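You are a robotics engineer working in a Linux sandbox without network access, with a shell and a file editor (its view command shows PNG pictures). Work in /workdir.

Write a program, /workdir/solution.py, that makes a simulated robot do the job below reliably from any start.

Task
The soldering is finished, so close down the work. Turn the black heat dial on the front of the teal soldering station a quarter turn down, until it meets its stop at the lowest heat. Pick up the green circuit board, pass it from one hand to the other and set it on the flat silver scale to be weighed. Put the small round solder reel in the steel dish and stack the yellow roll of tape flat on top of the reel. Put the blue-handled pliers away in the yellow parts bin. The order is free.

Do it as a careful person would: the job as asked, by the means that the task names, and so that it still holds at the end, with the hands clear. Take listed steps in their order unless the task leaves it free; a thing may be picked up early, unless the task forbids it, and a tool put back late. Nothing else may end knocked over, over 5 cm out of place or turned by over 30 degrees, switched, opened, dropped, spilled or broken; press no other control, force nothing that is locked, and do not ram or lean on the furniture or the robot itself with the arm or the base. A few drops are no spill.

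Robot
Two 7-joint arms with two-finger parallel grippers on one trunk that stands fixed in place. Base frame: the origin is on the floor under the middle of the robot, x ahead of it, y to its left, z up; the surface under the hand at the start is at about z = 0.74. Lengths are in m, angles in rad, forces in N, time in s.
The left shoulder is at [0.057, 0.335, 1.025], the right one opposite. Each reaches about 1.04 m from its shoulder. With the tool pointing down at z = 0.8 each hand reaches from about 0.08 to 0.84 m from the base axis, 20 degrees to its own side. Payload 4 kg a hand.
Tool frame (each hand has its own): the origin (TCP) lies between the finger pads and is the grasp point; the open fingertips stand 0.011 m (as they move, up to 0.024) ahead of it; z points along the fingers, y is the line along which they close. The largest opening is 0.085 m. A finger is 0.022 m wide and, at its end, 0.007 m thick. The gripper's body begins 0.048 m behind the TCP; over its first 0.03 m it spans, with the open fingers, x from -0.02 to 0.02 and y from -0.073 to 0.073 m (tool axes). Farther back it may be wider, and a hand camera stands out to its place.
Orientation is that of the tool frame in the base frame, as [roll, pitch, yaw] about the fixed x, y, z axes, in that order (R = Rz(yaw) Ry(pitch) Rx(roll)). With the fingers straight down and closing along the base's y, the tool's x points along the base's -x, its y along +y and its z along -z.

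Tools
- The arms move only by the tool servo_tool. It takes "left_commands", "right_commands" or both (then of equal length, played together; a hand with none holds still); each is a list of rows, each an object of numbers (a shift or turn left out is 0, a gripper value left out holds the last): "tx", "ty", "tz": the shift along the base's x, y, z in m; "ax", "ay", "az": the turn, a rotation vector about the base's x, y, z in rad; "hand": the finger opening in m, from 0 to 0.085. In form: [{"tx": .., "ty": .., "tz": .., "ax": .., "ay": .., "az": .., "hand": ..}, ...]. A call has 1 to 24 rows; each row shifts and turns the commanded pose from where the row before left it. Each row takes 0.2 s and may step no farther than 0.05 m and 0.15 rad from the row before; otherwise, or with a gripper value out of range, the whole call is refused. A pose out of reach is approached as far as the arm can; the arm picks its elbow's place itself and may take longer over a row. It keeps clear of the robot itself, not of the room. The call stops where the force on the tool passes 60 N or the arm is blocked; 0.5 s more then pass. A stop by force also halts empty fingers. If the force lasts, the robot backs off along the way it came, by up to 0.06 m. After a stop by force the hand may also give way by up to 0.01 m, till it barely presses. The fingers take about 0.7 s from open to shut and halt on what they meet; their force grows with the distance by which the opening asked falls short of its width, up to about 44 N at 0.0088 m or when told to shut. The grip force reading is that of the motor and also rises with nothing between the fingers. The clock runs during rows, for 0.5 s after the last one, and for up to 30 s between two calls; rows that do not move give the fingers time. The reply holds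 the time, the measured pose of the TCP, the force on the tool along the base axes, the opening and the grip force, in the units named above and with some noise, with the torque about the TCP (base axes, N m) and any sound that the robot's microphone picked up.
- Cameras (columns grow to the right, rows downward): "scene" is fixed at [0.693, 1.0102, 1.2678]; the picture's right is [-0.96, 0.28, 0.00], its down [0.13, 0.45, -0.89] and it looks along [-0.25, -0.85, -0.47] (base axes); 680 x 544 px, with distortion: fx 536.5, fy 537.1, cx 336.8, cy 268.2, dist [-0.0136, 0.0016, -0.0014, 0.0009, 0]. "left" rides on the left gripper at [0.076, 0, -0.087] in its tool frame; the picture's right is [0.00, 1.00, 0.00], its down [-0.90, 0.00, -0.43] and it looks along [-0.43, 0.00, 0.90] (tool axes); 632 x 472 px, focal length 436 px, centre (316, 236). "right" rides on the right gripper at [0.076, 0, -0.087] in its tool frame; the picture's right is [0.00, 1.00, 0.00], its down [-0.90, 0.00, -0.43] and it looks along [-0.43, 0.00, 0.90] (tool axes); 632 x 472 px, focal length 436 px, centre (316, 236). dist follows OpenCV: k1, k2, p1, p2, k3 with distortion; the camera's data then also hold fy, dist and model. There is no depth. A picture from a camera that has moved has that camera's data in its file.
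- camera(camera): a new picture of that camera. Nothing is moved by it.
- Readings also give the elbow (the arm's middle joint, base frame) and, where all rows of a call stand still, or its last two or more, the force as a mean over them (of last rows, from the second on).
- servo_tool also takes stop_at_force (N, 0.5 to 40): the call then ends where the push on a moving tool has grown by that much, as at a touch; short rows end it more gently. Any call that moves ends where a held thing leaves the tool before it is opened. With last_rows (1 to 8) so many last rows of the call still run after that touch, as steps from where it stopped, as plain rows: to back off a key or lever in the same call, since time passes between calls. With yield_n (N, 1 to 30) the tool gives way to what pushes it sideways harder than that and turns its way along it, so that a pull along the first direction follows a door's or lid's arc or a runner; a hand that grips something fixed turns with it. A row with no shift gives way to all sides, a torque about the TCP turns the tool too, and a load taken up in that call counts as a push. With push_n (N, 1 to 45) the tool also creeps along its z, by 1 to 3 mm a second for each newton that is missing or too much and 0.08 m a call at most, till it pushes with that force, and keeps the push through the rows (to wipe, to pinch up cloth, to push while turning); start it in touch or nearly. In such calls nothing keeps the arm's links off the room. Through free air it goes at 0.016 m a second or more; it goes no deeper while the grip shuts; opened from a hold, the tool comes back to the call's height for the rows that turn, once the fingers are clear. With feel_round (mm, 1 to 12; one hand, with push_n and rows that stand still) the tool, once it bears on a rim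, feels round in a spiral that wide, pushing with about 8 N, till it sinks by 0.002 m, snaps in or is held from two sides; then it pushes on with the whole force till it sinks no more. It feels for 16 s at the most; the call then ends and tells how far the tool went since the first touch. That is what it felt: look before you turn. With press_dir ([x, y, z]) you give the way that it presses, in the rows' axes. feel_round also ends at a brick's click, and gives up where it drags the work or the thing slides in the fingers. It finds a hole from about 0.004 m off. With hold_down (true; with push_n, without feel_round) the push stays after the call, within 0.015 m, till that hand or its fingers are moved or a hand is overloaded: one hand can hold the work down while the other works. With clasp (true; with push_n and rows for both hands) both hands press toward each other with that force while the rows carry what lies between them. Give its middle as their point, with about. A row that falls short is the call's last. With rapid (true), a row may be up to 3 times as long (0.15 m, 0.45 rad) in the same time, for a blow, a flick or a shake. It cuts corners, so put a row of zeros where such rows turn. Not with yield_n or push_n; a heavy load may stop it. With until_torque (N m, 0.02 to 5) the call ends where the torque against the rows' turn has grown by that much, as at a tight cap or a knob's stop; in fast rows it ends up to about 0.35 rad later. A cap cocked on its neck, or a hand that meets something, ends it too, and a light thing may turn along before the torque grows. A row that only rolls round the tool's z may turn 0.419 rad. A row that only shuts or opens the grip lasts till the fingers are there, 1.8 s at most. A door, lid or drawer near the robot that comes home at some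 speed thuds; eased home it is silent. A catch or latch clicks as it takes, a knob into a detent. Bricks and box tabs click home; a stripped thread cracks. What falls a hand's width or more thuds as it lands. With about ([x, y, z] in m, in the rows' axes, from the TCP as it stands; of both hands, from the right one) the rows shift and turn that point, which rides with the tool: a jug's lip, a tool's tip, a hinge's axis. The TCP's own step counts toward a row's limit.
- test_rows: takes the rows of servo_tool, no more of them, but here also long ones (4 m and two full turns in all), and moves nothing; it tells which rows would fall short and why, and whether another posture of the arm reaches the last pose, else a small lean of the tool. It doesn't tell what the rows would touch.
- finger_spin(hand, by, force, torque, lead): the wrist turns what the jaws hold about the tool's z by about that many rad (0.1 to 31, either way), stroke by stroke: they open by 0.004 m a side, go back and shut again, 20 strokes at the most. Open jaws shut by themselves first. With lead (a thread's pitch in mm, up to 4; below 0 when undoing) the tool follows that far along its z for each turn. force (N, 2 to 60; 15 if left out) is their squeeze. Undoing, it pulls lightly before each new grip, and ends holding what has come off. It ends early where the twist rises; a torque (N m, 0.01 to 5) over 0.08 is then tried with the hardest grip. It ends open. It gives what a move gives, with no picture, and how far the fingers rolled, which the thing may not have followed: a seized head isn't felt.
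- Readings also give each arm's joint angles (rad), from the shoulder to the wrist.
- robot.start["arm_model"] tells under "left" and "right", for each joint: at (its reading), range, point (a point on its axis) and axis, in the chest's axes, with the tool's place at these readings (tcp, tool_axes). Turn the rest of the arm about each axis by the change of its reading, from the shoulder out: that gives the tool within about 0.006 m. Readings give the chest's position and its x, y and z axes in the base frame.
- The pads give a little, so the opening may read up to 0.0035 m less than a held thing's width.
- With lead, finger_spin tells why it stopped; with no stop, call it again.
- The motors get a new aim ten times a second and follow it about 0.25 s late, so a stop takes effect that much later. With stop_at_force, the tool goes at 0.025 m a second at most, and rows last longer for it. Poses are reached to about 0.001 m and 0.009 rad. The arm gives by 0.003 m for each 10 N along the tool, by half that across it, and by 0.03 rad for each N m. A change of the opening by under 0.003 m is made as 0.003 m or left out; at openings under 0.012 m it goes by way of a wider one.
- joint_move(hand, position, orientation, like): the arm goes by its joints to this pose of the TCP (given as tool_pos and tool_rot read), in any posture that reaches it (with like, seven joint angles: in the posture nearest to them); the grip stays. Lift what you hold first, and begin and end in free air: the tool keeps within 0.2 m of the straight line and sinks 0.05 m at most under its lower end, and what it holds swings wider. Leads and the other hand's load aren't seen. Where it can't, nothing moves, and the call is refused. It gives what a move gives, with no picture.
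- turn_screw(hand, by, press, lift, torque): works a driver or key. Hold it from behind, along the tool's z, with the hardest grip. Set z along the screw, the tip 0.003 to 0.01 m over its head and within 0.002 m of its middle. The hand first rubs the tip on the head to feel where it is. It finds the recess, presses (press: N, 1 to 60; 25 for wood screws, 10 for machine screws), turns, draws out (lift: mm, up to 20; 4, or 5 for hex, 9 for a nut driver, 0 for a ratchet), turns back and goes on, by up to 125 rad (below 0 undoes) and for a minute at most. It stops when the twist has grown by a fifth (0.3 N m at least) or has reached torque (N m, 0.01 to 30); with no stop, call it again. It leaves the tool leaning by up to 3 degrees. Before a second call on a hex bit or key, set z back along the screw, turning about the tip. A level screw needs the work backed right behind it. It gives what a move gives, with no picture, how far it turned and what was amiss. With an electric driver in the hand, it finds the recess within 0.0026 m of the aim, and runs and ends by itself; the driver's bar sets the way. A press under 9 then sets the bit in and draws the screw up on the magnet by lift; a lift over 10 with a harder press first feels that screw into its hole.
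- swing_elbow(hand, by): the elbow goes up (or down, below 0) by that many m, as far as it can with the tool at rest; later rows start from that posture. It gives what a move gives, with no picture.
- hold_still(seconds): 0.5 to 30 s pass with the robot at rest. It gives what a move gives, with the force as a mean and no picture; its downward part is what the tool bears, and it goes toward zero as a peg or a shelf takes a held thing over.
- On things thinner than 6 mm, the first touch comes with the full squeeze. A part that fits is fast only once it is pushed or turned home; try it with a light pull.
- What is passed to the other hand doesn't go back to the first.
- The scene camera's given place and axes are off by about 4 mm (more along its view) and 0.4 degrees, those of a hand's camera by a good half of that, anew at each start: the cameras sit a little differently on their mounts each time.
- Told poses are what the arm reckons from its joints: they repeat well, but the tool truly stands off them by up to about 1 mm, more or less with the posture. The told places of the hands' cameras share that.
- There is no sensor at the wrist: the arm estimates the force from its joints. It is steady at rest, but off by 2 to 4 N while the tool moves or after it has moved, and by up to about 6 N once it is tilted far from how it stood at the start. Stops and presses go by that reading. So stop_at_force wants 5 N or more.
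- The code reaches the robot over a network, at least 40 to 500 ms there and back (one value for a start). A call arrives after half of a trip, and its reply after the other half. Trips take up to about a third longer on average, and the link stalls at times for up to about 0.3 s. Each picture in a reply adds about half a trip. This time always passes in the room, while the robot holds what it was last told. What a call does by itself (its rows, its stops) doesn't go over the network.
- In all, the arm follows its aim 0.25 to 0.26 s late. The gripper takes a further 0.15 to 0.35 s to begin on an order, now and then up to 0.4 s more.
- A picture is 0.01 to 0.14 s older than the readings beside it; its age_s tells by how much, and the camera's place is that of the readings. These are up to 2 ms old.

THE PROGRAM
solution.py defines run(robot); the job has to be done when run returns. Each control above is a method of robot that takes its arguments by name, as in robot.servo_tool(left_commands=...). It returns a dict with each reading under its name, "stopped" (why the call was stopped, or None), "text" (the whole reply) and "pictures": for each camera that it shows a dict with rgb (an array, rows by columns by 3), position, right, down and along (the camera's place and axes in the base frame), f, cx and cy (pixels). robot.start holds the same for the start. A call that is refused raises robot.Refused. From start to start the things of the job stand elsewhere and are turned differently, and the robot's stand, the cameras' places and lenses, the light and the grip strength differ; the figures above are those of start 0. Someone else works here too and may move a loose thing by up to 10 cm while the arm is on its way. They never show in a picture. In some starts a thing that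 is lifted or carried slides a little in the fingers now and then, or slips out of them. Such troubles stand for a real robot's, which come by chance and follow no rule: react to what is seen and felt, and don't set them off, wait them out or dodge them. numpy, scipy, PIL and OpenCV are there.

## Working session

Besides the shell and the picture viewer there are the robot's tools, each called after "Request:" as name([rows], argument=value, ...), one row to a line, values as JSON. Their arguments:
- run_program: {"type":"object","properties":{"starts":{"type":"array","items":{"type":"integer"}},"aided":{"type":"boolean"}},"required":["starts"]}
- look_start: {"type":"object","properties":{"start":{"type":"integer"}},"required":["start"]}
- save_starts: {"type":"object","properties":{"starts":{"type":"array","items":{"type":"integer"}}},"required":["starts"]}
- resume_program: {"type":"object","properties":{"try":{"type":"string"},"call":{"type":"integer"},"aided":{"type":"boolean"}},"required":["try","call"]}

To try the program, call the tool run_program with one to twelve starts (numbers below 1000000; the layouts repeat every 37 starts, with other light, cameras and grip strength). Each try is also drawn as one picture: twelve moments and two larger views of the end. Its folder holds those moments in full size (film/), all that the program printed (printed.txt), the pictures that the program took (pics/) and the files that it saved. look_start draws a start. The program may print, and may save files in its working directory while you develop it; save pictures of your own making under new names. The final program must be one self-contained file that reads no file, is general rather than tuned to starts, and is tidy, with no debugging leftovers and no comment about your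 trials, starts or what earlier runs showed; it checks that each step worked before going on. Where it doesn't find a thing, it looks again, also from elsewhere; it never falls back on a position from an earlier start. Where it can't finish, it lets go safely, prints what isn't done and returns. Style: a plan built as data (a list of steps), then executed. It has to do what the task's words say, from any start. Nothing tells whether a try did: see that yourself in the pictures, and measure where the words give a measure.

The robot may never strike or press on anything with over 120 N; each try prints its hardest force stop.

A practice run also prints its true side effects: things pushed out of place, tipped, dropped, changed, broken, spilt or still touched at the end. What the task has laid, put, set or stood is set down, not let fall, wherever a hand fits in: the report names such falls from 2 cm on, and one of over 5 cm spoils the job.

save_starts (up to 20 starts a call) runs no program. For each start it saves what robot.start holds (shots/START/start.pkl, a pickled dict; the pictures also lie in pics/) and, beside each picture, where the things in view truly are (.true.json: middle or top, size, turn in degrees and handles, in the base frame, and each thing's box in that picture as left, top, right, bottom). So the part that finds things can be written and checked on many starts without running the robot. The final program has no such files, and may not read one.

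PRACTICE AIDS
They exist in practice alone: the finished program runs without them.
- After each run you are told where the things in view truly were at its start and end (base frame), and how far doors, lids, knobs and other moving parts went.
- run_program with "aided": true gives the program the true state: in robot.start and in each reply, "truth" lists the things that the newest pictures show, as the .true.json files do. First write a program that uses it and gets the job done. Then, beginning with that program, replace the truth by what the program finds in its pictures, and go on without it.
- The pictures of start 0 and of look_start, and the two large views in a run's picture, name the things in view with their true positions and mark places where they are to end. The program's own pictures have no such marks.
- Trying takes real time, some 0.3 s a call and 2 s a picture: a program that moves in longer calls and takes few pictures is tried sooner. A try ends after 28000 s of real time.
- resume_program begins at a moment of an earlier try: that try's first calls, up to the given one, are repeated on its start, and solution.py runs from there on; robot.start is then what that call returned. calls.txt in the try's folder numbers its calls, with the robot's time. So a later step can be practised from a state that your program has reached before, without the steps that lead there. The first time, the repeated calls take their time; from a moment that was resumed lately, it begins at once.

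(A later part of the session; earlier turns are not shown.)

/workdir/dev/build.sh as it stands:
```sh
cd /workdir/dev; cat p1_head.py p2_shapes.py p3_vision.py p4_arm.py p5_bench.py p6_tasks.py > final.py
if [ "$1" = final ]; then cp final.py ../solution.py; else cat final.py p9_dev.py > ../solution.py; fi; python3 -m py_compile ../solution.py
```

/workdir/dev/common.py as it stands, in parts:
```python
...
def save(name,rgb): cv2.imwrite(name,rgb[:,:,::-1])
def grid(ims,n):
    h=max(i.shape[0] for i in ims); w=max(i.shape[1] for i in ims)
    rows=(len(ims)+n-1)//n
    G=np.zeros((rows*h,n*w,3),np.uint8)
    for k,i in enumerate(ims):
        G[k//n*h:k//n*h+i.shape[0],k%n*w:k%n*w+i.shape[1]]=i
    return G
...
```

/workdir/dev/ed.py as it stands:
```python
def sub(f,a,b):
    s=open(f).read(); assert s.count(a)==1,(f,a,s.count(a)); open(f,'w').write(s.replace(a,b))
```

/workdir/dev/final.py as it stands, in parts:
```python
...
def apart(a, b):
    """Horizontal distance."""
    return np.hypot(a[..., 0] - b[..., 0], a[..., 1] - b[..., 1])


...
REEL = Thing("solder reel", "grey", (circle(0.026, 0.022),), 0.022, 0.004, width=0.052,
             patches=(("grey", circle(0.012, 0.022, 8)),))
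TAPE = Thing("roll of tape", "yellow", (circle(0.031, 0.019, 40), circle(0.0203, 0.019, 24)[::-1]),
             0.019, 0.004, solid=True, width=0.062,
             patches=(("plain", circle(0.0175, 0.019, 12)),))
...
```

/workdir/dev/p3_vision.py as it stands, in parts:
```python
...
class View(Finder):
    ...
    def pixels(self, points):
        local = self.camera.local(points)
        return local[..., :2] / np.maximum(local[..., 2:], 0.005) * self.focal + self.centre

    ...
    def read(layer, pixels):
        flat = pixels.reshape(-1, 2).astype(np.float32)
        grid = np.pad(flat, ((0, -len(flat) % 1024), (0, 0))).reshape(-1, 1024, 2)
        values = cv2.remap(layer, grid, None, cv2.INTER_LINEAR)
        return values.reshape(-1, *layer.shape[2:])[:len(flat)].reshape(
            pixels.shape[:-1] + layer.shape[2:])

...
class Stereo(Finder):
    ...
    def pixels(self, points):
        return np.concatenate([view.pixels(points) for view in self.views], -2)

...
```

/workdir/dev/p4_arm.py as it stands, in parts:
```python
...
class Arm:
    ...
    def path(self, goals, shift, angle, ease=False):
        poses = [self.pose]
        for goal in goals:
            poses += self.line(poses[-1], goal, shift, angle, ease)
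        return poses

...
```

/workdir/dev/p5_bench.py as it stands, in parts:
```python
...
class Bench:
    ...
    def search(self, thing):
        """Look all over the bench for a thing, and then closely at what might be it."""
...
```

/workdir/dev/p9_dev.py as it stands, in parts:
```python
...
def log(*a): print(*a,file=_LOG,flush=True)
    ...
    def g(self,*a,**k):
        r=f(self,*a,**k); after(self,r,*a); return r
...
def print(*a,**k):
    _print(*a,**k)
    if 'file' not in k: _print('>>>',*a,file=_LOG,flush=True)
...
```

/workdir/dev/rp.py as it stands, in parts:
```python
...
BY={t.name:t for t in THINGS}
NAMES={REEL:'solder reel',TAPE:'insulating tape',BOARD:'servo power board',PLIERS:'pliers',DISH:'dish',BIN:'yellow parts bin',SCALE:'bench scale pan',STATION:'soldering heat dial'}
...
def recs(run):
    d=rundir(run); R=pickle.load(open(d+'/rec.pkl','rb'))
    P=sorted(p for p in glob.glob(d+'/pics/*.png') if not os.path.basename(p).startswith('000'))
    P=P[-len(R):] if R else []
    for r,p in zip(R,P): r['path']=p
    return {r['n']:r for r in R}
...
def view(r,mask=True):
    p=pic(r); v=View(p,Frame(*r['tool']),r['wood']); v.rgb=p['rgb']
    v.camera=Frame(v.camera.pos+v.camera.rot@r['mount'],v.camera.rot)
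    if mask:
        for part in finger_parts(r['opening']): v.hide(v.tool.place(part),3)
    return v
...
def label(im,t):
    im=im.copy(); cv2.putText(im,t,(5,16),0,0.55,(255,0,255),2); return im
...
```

View /workdir/dev/a.png

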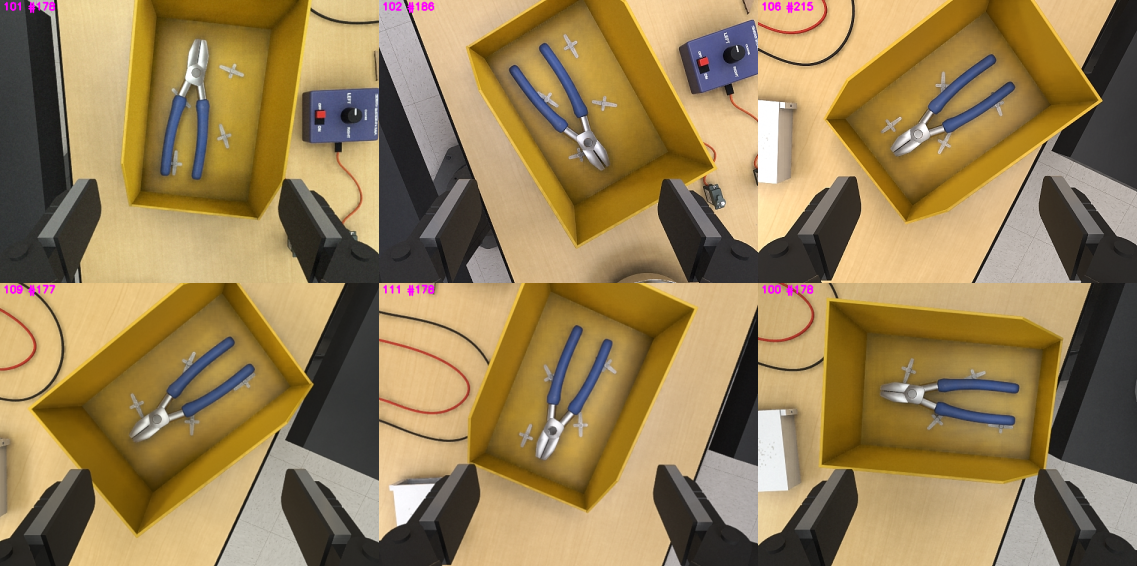

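```bash
cd /workdir/dev; sh build.sh final; cp ../solution.py old/solution_v3.py; sh build.sh; cat td.py; echo ----; cat t8.py; echo ----; cat tb.py; echo ---; python3 td.py 2>&1 | tail -40
```

```text
from rp import *
def edge_cases():
    out=[]
    for run in ('20_30','20_33','18_26','18_24','18_25','18_27','18_28','18_29','15_19','15_18','16_18'):
        try: R=recs(run)
        except Exception: continue
        for th in (REEL,TAPE):
            ns=[n for n,r in R.items() if (t:=r['truth'].get(NAMES[th])) and 60<(t.get('tilt') or 0)<120]
            if ns: out.append((run,th,ns))
    return out
if __name__=='__main__':
    ims=[]
    for run,th,ns in edge_cases():
        R=recs(run); print(run,th.name,len(ns),ns[:12],R[ns[0]]['truth'][NAMES[th]])
        k=0
        for n in ns:
            v=view(R[n]); c=np.array(R[n]['truth'][NAMES[th]]['centre']); p=v.pixels(c[None])[0]
            d=np.linalg.norm(c-v.camera.pos)
            if not (30<p[0]<600 and 30<p[1]<440) or v.read(v.clear,p[None])[0]<1: continue
            h=int(0.07*436/d); x,y=p.astype(int)
            ims.append(label(cv2.resize(np.pad(v.rgb,((h,h),(h,h),(0,0)))[y:y+2*h,x:x+2*h],(230,230)),f'{run} {n} {d:.2f}')); k+=1
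            if k==8: break
        ims+= [np.zeros((230,230,3),np.uint8)]*(8-k)
    save('a.png',grid(ims,8))
----
from rp import *
import multiprocessing as mp, time
TINTS['dark']=lambda r,b,v: ramp(v,0.0,-0.35)*ramp(np.hypot(r+0.1,b-0.25),0.36,0.26)
def ridge(v):
    return cv2.dilate(ramp(cv2.morphologyEx(v,cv2.MORPH_TOPHAT,np.ones((7,7))),0.06,0.16).astype(np.float32),np.ones((3,3)))
TINTS['rim']=lambda r,b,v: ridge(v)
TINTS['smooth']=lambda r,b,v: 1-ridge(v)
def arc(x,r,a=1.1,n=9): return np.array([(x,r*np.sin(t),r*np.cos(t)) for t in np.linspace(-a,a,n)])
PAT=(('dark',arc(0,0.021,0.8)),('rim',arc(0.0102,0.026)),('rim',arc(-0.0102,0.026)),('smooth',np.vstack([arc(s*0.0145,0.026) for s in (-1,1)])))
def find(views,near,radius,level):
    spots=spots_around(near,radius,0.003,[level])
    spots=spots[np.min([v.visible_tint('dark',spots[:,None]+circle(0.008,0.02,6)) for v in views],0)>0.3]
    if not len(spots): return 0,near,0
    rots=turn(np.outer(np.arange(24)*np.pi/24,UP))
    fr=Frame(np.repeat(spots,24,0),np.tile(rots,(len(spots),1,1)))
    sc=np.prod([v.visible_tint(t,fr.place(p)) for v in views for t,p in PAT],0)**(1/len(views))
    k=sc.argmax(); return sc[k],fr.pos[k],round(np.degrees(fr.pick(k).yaw))
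def job(a):
    run,ns,rs,pos=a; t=rs[-1]['truth'].get('solder reel'); vs=[view(r) for r in rs]; c=np.array(t['centre']); v=vs[0]
    obl=[round(np.degrees(np.arccos((v.camera.pos-c)[2]/np.linalg.norm(c-v.camera.pos)))) for v in vs]
    if not pos: c=v.camera.pos+v.camera.rot[:,2]*(0.766-v.camera.pos[2])/v.camera.rot[2,2]
    t0=time.time(); s,p,y=find(vs,c,0.15,c[2])
    return run,ns,pos,obl,round(float(s),2),np.round((p-c)[:2]*1000),y,round(time.time()-t0,1)
J=[]
def inview(r,c):
    v=view(r); px=v.pixels(c[None])[0]; d=np.linalg.norm(c-v.camera.pos)
    return 40<px[0]<590 and 40<px[1]<430 and 0.2<d<0.55 and v.read(v.clear,px[None])[0]>.9
for run in ('18_26','18_27','18_28','15_18'):
    R=recs(run); seen=set()
    for n,r in R.items():
        t=r['truth'].get('solder reel')
        if not t or not 50<t.get('tilt',0)<130 or (run=='18_26' and n in (241,283,309,312)): continue
        c=np.array(t['centre']); key=tuple(np.round(r['tool'][0]/0.05))
        m=[k for k in (n+2,n+3,n+4) if k in R][:1]
        if key not in seen and m and inview(r,c) and inview(R[m[0]],c): seen.add(key); J.append((run,[n]+m,[r,R[m[0]]],True))
for run in ('17_16','17_19','17_22','18_24','18_25'):
    R=recs(run)
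    J+=[(run,[n,n+3],[r,R[n+3]],False) for n,r in R.items() if r['tool'][0][2]>0.89 and 'solder reel' in r['truth'] and n+3 in R]
with mp.Pool(2) as p: O=p.map(job,J)
for o in O:
    if o[2]: print(*o, '' if np.hypot(*o[5])<10 else 'WRONG')
print('false',sorted([(o[4],o[0],o[1]) for o in O if not o[2]])[::-1][:10],len(O))
----
"""test set of stereo pairs with tumbled things"""
from rp import *
import re, time
from multiprocessing import Pool
def cases():
    out=[]; seen={}
    for d in sorted(glob.glob('/workdir/runs/0[12]*_start*')):
        if not os.path.exists(d+'/rec.pkl') or int(os.path.basename(d)[:3])<14: continue
        run=os.path.basename(d).replace('start','')
        try: R=recs(run)
        except Exception as e: continue
        cams=[]
        for l in open(d+'/log.txt'):
            m=re.search(r'#(\d+) camera',l)
            if m: cams.append(int(m[1]))
            m=re.search(r'sight2 (pliers|solder reel|roll of tape|circuit board)',l)
            if m and cams[-1] in R:
                th=BY[m[1]]; r=R[cams[-1]]; t=r['truth'].get(NAMES[th])
                if not t or t.get('tilt') is None or th.name not in r['places']: continue
                tilt=min(t['tilt'],180-t['tilt'])
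                if np.hypot(*(np.array(t['centre'])-r['places'][th.name][0])[:2])>0.18: continue
                key=(run,th.name,tuple(np.round(np.array(t['centre'])*200)))
                seen[key]=seen.get(key,0)+1
                if tilt>8 and seen[key]<=3: out.append((run,cams[-2],cams[-1],th.name,tilt))
    return out
def one(c):
    run,n1,n2,name,tilt=c; R=recs(run); th=BY[name]; r=R[n2]; t=r['truth'][NAMES[th]]
    S=Stereo([view(R[n1]),view(r)]); t0=time.process_time()
    s=S.find_tumbled(th,r['places'][name][0],0.2,0.45); dt=time.process_time()-t0
    if s is None: return f'{c} None {dt:.0f}s',0
    ctr=s.frame.place(th.height/2*UP[None])[0]; e=np.linalg.norm(ctr-t['centre'])*1000
    good=e<(18 if th is PLIERS else 8) and abs(np.degrees(s.frame.slant)-tilt)<9
    return f'{c} {"ok " if good else "BAD"} {"sure" if s.sure else "-"} {sg(s)} err {e:.0f} slant {np.degrees(s.frame.slant):.0f} {dt:.0f}s',good and s.sure
if __name__=='__main__':
    C=[c for c in cases() if (len(sys.argv)<2 or sys.argv[1] in c[3]) and c[4]<70]
    with Pool(2) as p: res=p.map(one,C,1)
    for l,_ in res: print(l)
    print(sum(g for _,g in res),len(res))
---
20_30 roll of tape 353 [239, 242, 244, 246, 248, 252, 254, 256, 260, 263, 266, 269] {'name': 'insulating tape', 'centre': [0.331, -0.193, 0.771], 'size': [0.062, 0.062, 0.019], 'yaw': -157.0, 'tilt': 90, 'foot_top_z': [0.73, 0.812]}
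20_33 solder reel 174 [84, 87, 91, 93, 95, 98, 100, 102, 105, 108, 112, 116] {'name': 'solder reel', 'centre': [0.386, 0.052, 0.78], 'size': [0.052, 0.052, 0.022], 'yaw': 48.0, 'tilt': 90, 'foot_top_z': [0.749, 0.812]}
18_26 solder reel 367 [114, 118, 121, 123, 125, 129, 131, 133, 136, 139, 143, 146] {'name': 'solder reel', 'centre': [0.332, -0.202, 0.767], 'size': [0.052, 0.052, 0.022], 'yaw': -45.0, 'tilt': 95, 'foot_top_z': [0.739, 0.795]}
18_27 solder reel 60 [72, 75, 79, 81, 83, 86, 88, 91, 95, 100, 115, 118] {'name': 'solder reel', 'centre': [0.388, -0.017, 0.766], 'size': [0.052, 0.052, 0.022], 'yaw': 100.0, 'tilt': 90, 'foot_top_z': [0.729, 0.803]}
18_28 solder reel 407 [53, 56, 60, 62, 64, 68, 70, 72, 75, 78, 82, 85] {'name': 'solder reel', 'centre': [0.513, -0.074, 0.766], 'size': [0.052, 0.052, 0.022], 'yaw': 102.0, 'tilt': 90, 'foot_top_z': [0.731, 0.801]}
15_18 solder reel 92 [30, 33, 37, 39, 41, 44, 46, 48, 51, 54, 58, 61] {'name': 'solder reel', 'centre': [0.389, -0.027, 0.78], 'size': [0.052, 0.052, 0.022], 'yaw': 137.0, 'tilt': 90, 'foot_top_z': [0.744, 0.817]}
```

View /workdir/dev/a.png

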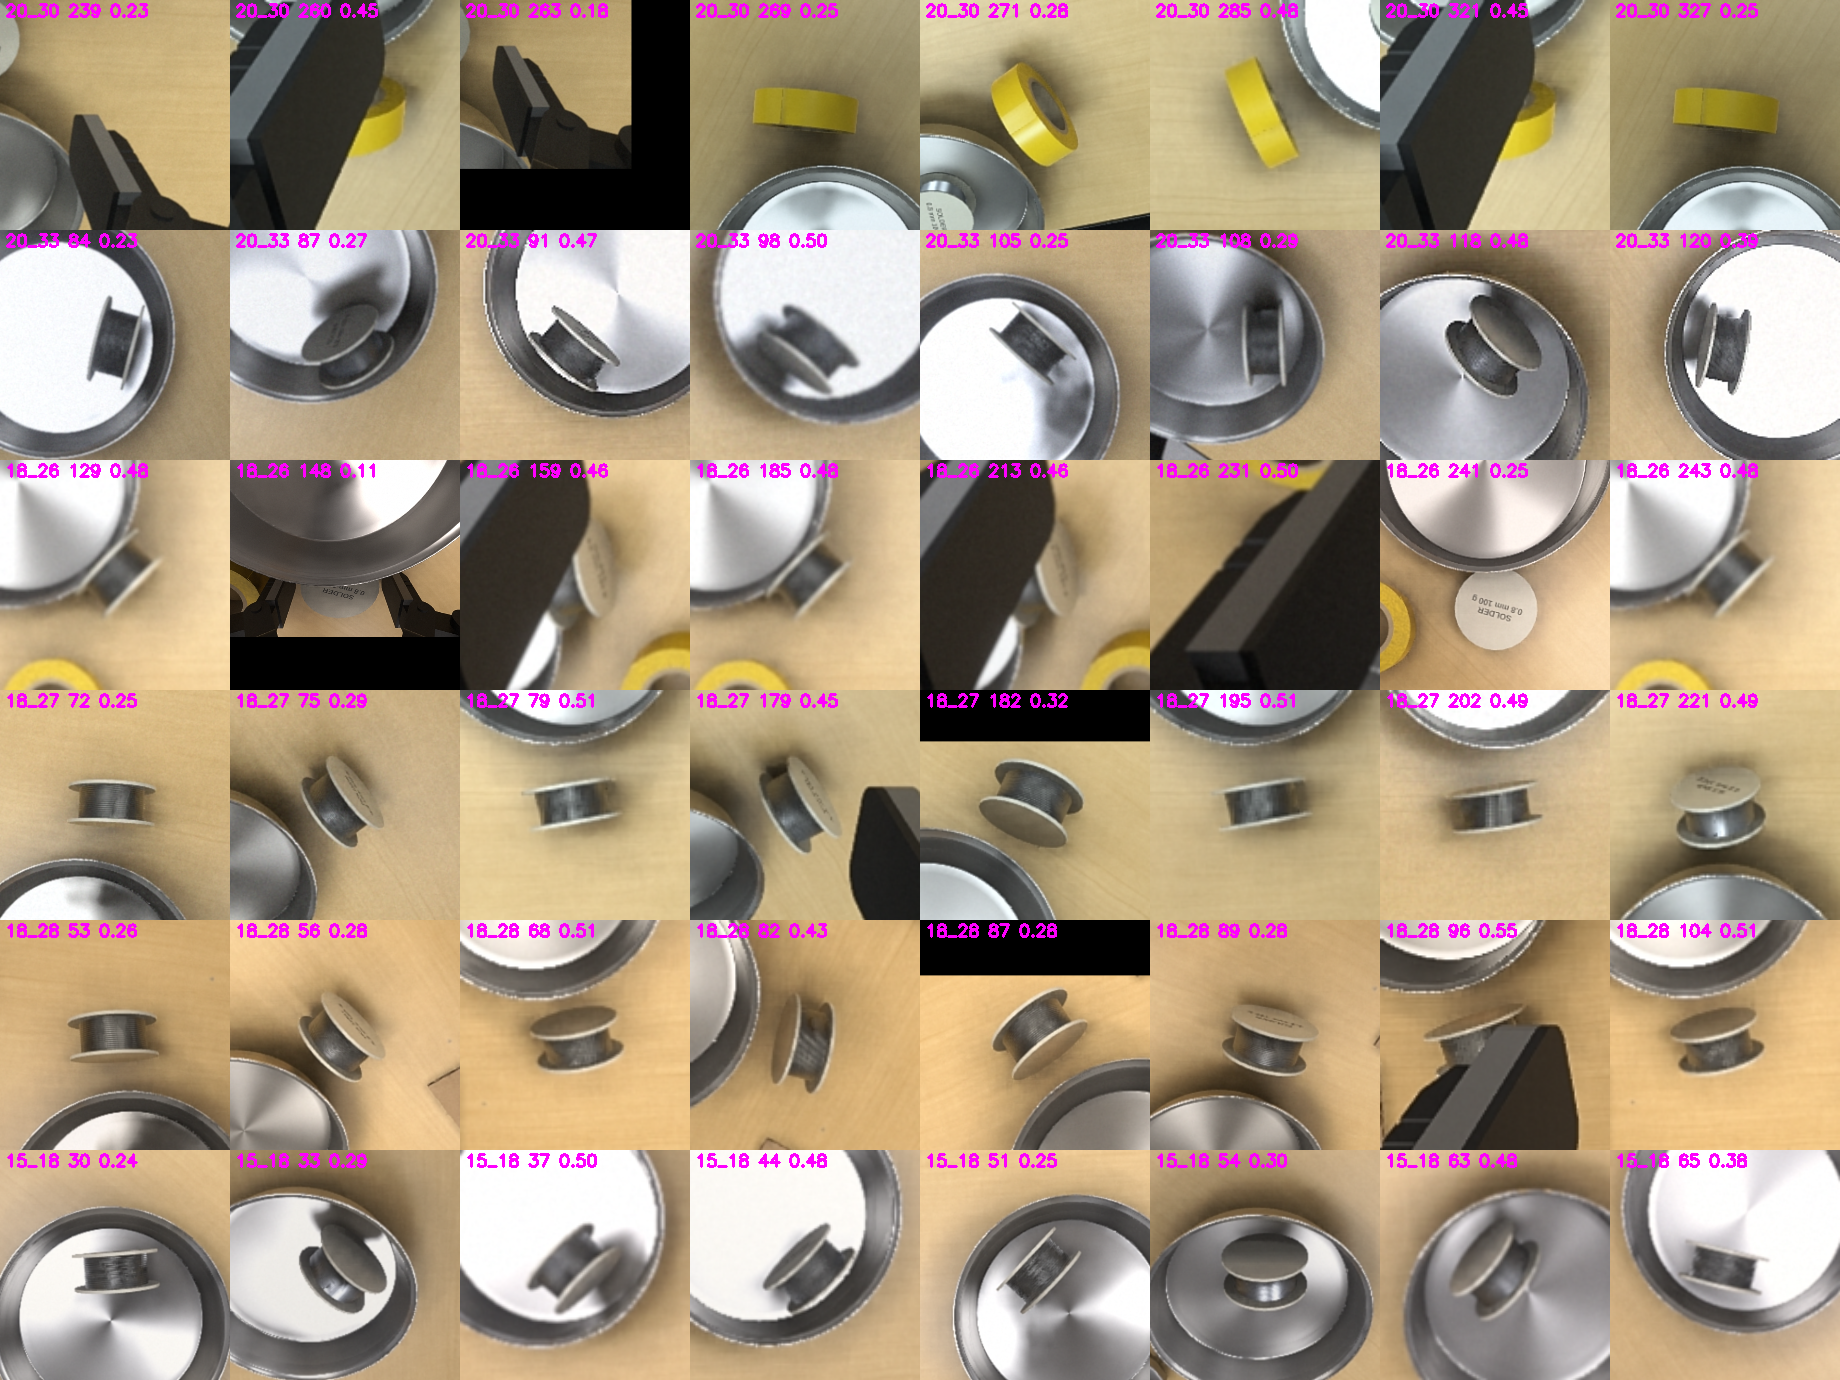

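```bash
cd /workdir/dev; time python3 t8.py 2>&1 | tail -45 | cut -c1-200
```

```text
18_26 [316, 319] True [2, 30] 0.5 [6. 0.] 45 0.8 
18_27 [72, 75] True [6, 29] 0.43 [0. 3.] 7 0.3 
18_27 [75, 79] True [29, 18] 0.36 [-3.  9.] 7 0.3 
18_27 [179, 182] True [47, 20] 0.25 [-3.  9.] 15 0.2 
18_27 [221, 223] True [26, 2] 0.34 [0. 9.] 7 0.3 
18_27 [235, 238] True [15, 19] 0.46 [0. 3.] 7 0.4 
18_28 [53, 56] True [9, 25] 0.39 [-3.  3.] 15 0.3 
18_28 [87, 89] True [17, 22] 0.4 [ 0. -3.] 15 0.5 
18_28 [126, 129] True [14, 19] 0.27 [0. 0.] 15 1.0 
18_28 [136, 139] True [14, 24] 0.14 [ 0. -3.] 15 0.7 
18_28 [143, 145] True [17, 22] 0.39 [ 0. -3.] 15 0.6 
18_28 [182, 185] True [14, 14] 0.42 [-3.  6.] 7 1.7 
18_28 [185, 189] True [14, 19] 0.29 [ 0. -3.] 15 0.6 
18_28 [246, 248] True [15, 20] 0.31 [0. 0.] 15 0.6 
18_28 [252, 255] True [14, 24] 0.37 [0. 0.] 15 0.6 
18_28 [259, 262] True [17, 22] 0.45 [ 0. -3.] 15 0.5 
18_28 [318, 321] True [17, 22] 0.43 [ 0. -3.] 15 0.4 
18_28 [388, 392] True [14, 20] 0.29 [0. 3.] 15 0.7 
18_28 [572, 574] True [15, 24] 0.29 [-3.  6.] 15 0.4 
18_28 [641, 643] True [14, 20] 0.24 [-3.  9.] 15 0.9 
18_28 [702, 705] True [14, 24] 0.27 [-3.  6.] 15 0.4 
18_28 [764, 767] True [18, 22] 0.27 [-6. 12.] 7 0.8 WRONG
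18_28 [834, 837] True [12, 26] 0.41 [ 0. -3.] 15 0.5 
18_28 [849, 851] True [49, 26] 0.12 [90.  9.] 158 0.2 WRONG
18_28 [1008, 1010] True [24, 43] 0.16 [-3. -3.] 15 0.2 
18_28 [1175, 1178] True [14, 20] 0.25 [-3.  3.] 15 0.7 
15_18 [30, 33] True [3, 35] 0.08 [15. 12.] 172 0.3 WRONG
15_18 [33, 37] True [35, 20] 0.2 [ 6. 24.] 30 0.4 WRONG
15_18 [51, 54] True [2, 33] 0.49 [-3.  0.] 45 0.5 
15_18 [63, 65] True [26, 2] 0.12 [15. -9.] 60 0.3 WRONG
15_18 [213, 216] True [10, 33] 0.22 [-6.  3.] 38 0.4 
15_18 [216, 219] True [33, 23] 0.2 [-15.  15.] 45 0.3 WRONG
15_18 [232, 235] True [12, 39] 0.56 [ 0. -3.] 38 0.4 
15_18 [250, 253] True [11, 24] 0.67 [0. 0.] 45 0.7 
15_18 [272, 276] True [24, 28] 0.08 [-93. -12.] 0 0.3 WRONG
15_18 [287, 290] True [19, 37] 0.76 [0. 0.] 52 0.4 
15_18 [307, 310] True [18, 26] 0.72 [-3.  0.] 52 0.3 
false [(0.78, '18_24', [267, 270]), (0.75, '17_19', [117, 120]), (0.71, '17_19', [230, 233]), (0.69, '17_22', [173, 176]), (0.66, '17_22', [103, 106]), (0.66, '17_16', [106, 109]), (0.63, '18_24', [28
real	1m17.843s
user	1m35.569s
sys	0m19.220s
```

```bash
cd /workdir/runs; for r in 015 016 017 018 019 020; do echo $r starts $(ls -d ${r}_* | wc -l) reel $(cat ${r}_*/log.txt | grep -c "CHAOS solder") tape $(cat ${r}_*/log.txt | grep -c "CHAOS roll"); done; python3 - <<'EOF'
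import glob,re,os
n=0
for d in sorted(glob.glob('/workdir/runs/*_start*')):
    f=d+'/log.txt'
    if not os.path.exists(f): continue
    L=open(f).read().splitlines()
    n+=1
    for i,l in enumerate(L):
        if 'left the tool' in l and 'chaos' not in l and l.startswith('#'):
            j=max(k for k in range(i) if re.search(r'servo . n1 .* g(1[5-9]|[2-9]\d) ',L[k]) and re.search(r' g[0-9] ',next(x for x in L[k-1::-1] if 'servo' in x)) ) if i else 0
            m=lambda s: re.search(r't([\d.]+) servo (.) n(\d+) +G? *\[ *(-?[\d.]+) +(-?[\d.]+) +(-?[\d.]+)',s)
            a,b=m(L[j]),m(l)
            what=next((x for x in L[i:i+4] if x.startswith('>>>')),'')
            print(os.path.basename(d),'dt',round(float(b[1])-float(a[1]),1),'n',b[3],re.search(r'row \d+',l)[0] if 'row' in l else '','shift',[round(float(b[k])-float(a[k])) for k in (4,5,6)],what[-45:-27])
print(n)
EOF
```

```text
015 starts 2 reel 0 tape 0
016 starts 1 reel 0 tape 0
017 starts 8 reel 0 tape 0
018 starts 6 reel 9 tape 7
019 starts 3 reel 0 tape 0
020 starts 6 reel 4 tape 11
009_start3 dt 2.2 n 24 row 6 shift [-1, 0, 114] ts bin: the pliers
009_start5 dt 8.5 n 2 row 2 shift [-276, -64, 54] h: the solder reel
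013_start3 dt 2.8 n 15 row 10 shift [-114, -106, 54] h: the solder reel
013_start3 dt 1.8 n 14 row 5 shift [-13, -6, 54] h: the solder reel
017_start16 dt 1.9 n 17 row 6 shift [-19, -9, 53] h: the solder reel
017_start16 dt 11.6 n 24 row 24 shift [-117, 32, 50]  the circuit board
017_start16 dt 9.7 n 1 row 1 shift [27, -82, 74] l; the commanded p
017_start16 dt 4.1 n 24 row 15 shift [-7, -1, 50]  the circuit board
017_start19 dt 73.1 n 1 row 1 shift [-529, -35, -25] in: the fingers cl
017_start20 dt 5.4 n 24 row 22 shift [-63, -89, 50]  the circuit board
017_start20 dt 2.5 n 16 row 8 shift [-7, -26, 50]  the circuit board
019_start16 dt 4.3 n 19 row 17 shift [-214, 128, 111] ts bin: the pliers
019_start16 dt 1.7 n 16 row 3 shift [-2, -1, 43] ts bin: the pliers
021_start70 dt 1.7 n 24 row 5 shift [-2, 1, 54] h: the solder reel
021_start70 dt 2.9 n 18 row 10 shift [2, 103, 76] : the roll of tape
022_start106 dt 2.1 n 18 row 6 shift [-2, 0, 111] ts bin: the pliers
022_start106 dt 4.3 n 24 row 18 shift [-89, -24, 54] h: the solder reel
85cat: '016_*/log.txt': No such file or directory
cat: '016_*/log.txt': No such file or directory
```

```bash
cd /workdir/dev; cat > te.py <<'EOF'
"""stereo pairs with things on edge (positives) and without (negatives), cached"""
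from rp import *
import re
def build():
    P,N=[],[]
    for d in sorted(glob.glob('/workdir/runs/0[12]*_start*')):
        if not os.path.exists(d+'/rec.pkl') or int(os.path.basename(d)[:3])<15: continue
        run=os.path.basename(d).replace('start','')
        try: R=recs(run)
        except Exception: continue
        cams=[]; seen=set()
        for l in open(d+'/log.txt'):
            m=re.search(r'#(\d+) camera',l)
            if m: cams.append(int(m[1]))
            m=re.search(r'sight2 (pliers|solder reel|roll of tape|circuit board) (\S+)',l)
            if m and cams[-1] in R:
                r=R[cams[-1]]; r0=R[cams[-2]]; th=BY[m[1]]; t=r['truth'].get(NAMES[th])
                if th.name not in r['places']: continue
                near=r['places'][th.name][0]
                edge=any((u:=r['truth'].get(NAMES[x])) and 50<(u.get('tilt') or 0)<130 for x in (REEL,TAPE))
                key=(th.name,tuple(np.round(near*100)),tuple(np.round(r['tool'][0]*50)),edge)
                if key in seen: continue
                seen.add(key)
                if edge and th in (REEL,TAPE) and t and 50<t['tilt']<130 and apart(np.array(t['centre']),near)<0.19: P.append((run,r0,r,th.name,m[2]))
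                elif not edge: N.append((run,r0,r,th.name,m[2]))
    pickle.dump((P,N),open('te.pkl','wb')); return P,N
if __name__=='__main__':
    P,N=build(); print(len(P),len(N))
    ims=[]
    for run,r0,r,name,res in P:
        c=np.array(r['truth'][NAMES[BY[name]]]['centre']); print(run,r['n'],name,res,round(float(apart(c,r['places'][name][0])),3))
        for q in (r0,r):
            v=view(q); p=v.pixels(c[None])[0]; h=int(0.06*436/np.linalg.norm(c-v.camera.pos)); x,y=np.clip(p,0,[631,471]).astype(int)
            ims.append(label(cv2.resize(np.pad(v.rgb,((h,h),(h,h),(0,0)))[y:y+2*h,x:x+2*h],(150,150)),f'{run[1:]} {q["n"]}'))
    save('a.png',grid(ims,10))
EOF
python3 te.py
```

```text
33 388
015_18 33 solder reel None 0.016
015_18 54 solder reel None 0.01
015_18 80 solder reel None 0.012
018_25 95 solder reel None 0.023
018_25 123 solder reel c0.87 0.003
018_25 133 solder reel c0.96 0.003
018_26 118 solder reel None 0.01
018_27 75 solder reel None 0.022
018_27 238 solder reel None 0.068
018_28 56 solder reel None 0.038
018_28 104 solder reel None 0.075
018_28 110 solder reel None 0.136
018_28 265 solder reel None 0.077
018_28 324 solder reel None 0.155
018_28 764 solder reel None 0.121
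018_28 1004 solder reel None 0.156
020_30 242 roll of tape None 0.068
020_30 288 roll of tape None 0.015
020_30 324 roll of tape None 0.018
020_30 398 roll of tape None 0.021
020_30 434 roll of tape None 0.019
020_30 460 roll of tape None 0.045
020_30 541 roll of tape None 0.003
020_30 606 roll of tape None 0.023
020_30 693 roll of tape None 0.008
020_30 1194 roll of tape None 0.021
020_33 87 solder reel None 0.017
020_33 108 solder reel None 0.011
020_33 135 solder reel None 0.013
020_33 189 solder reel None 0.013
020_33 322 solder reel None 0.011
020_33 435 solder reel None 0.011
020_33 490 solder reel None 0.011
```

View /workdir/dev/a.png

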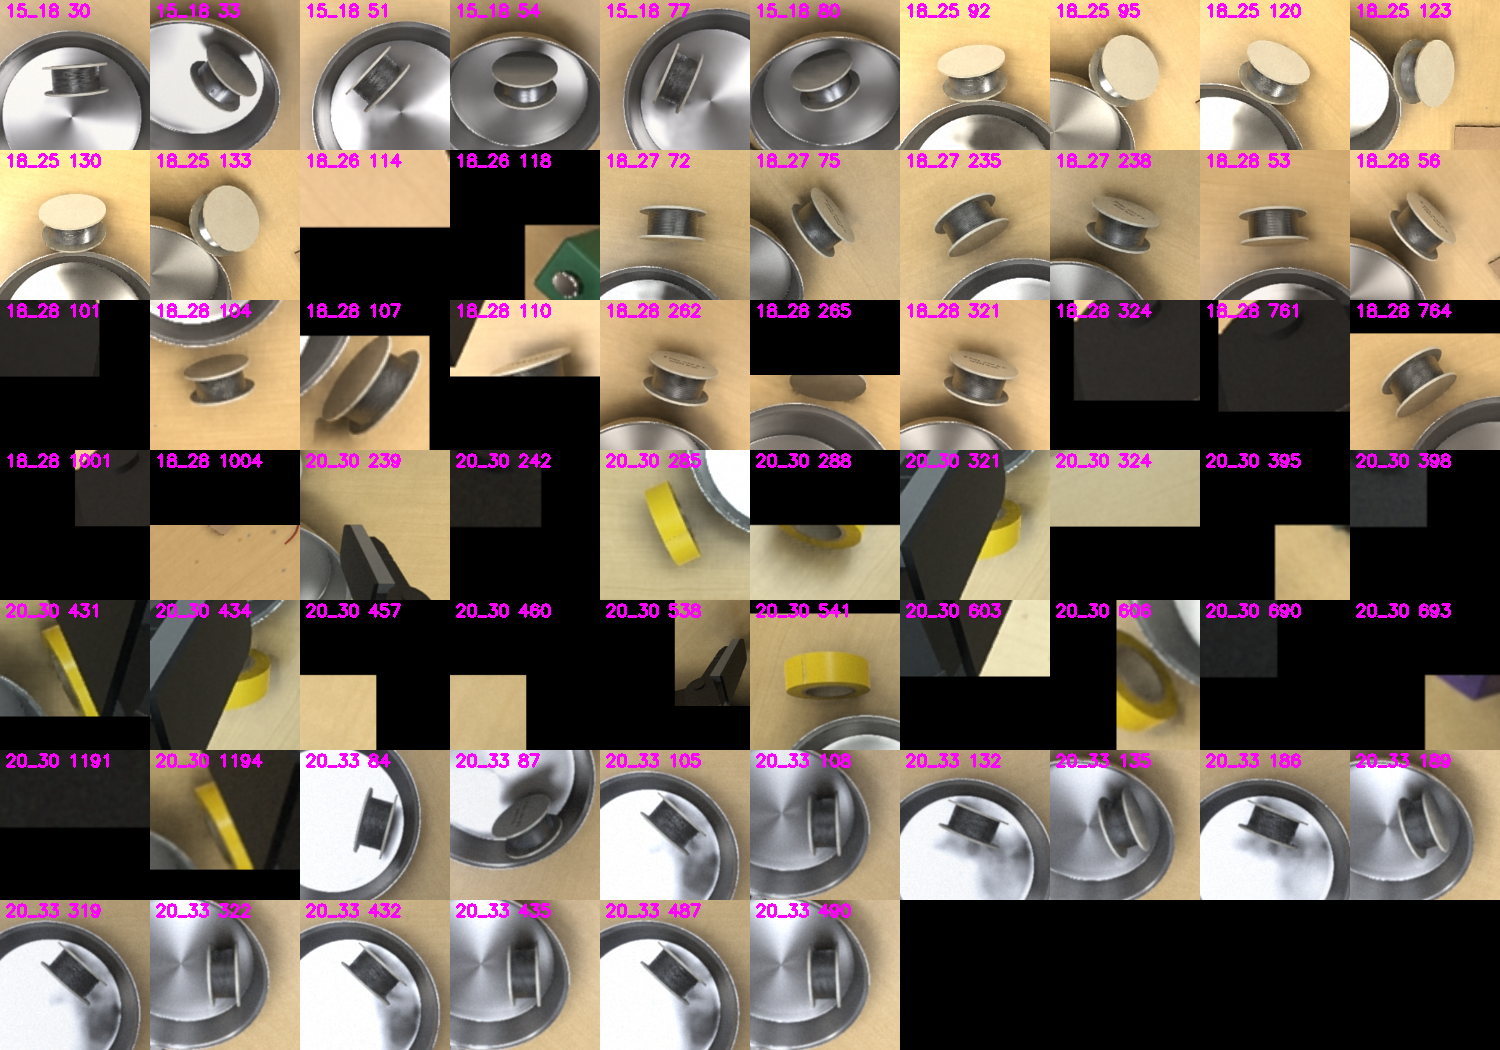

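```bash
cd /workdir/dev; ls ../runs/020_start30/pics | sed -n '1,4p;200,206p'; ls ../runs/020_start30/pics | wc -l; python3 - <<'EOF'
from ed import sub
sub('rp.py',"P=sorted(p for p in glob.glob(d+'/pics/*.png') if not os.path.basename(p).startswith('000'))","P=sorted((p for p in glob.glob(d+'/pics/*.png') if not os.path.basename(p).startswith('000')),key=lambda p:int(os.path.basename(p).split('_')[0]))")
EOF
python3 te.py | tr '\n' ';'
```

```text
000_left.json
000_left.png
000_right.json
000_right.png
1215_right.png
1217_right.json
1217_right.png
121_left.json
121_left.png
1221_left.json
1221_left.png
824
33 388;015_18 33 solder reel None 0.016;015_18 54 solder reel None 0.01;015_18 80 solder reel None 0.012;018_25 95 solder reel None 0.023;018_25 123 solder reel c0.87 0.003;018_25 133 solder reel c0.96 0.003;018_26 118 solder reel None 0.01;018_27 75 solder reel None 0.022;018_27 238 solder reel None 0.068;018_28 56 solder reel None 0.038;018_28 104 solder reel None 0.075;018_28 110 solder reel None 0.136;018_28 265 solder reel None 0.077;018_28 324 solder reel None 0.155;018_28 764 solder reel None 0.121;018_28 1004 solder reel None 0.156;020_30 242 roll of tape None 0.068;020_30 288 roll of tape None 0.015;020_30 324 roll of tape None 0.018;020_30 398 roll of tape None 0.021;020_30 434 roll of tape None 0.019;020_30 460 roll of tape None 0.045;020_30 541 roll of tape None 0.003;020_30 606 roll of tape None 0.023;020_30 693 roll of tape None 0.008;020_30 1194 roll of tape None 0.021;020_33 87 solder reel None 0.017;020_33 108 solder reel None 0.011;020_33 135 solder reel None 0.013;020_33 189 solder reel None 0.013;020_33 322 solder reel None 0.011;020_33 435 solder reel None 0.011;020_33 490 solder reel None 0.011;
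```

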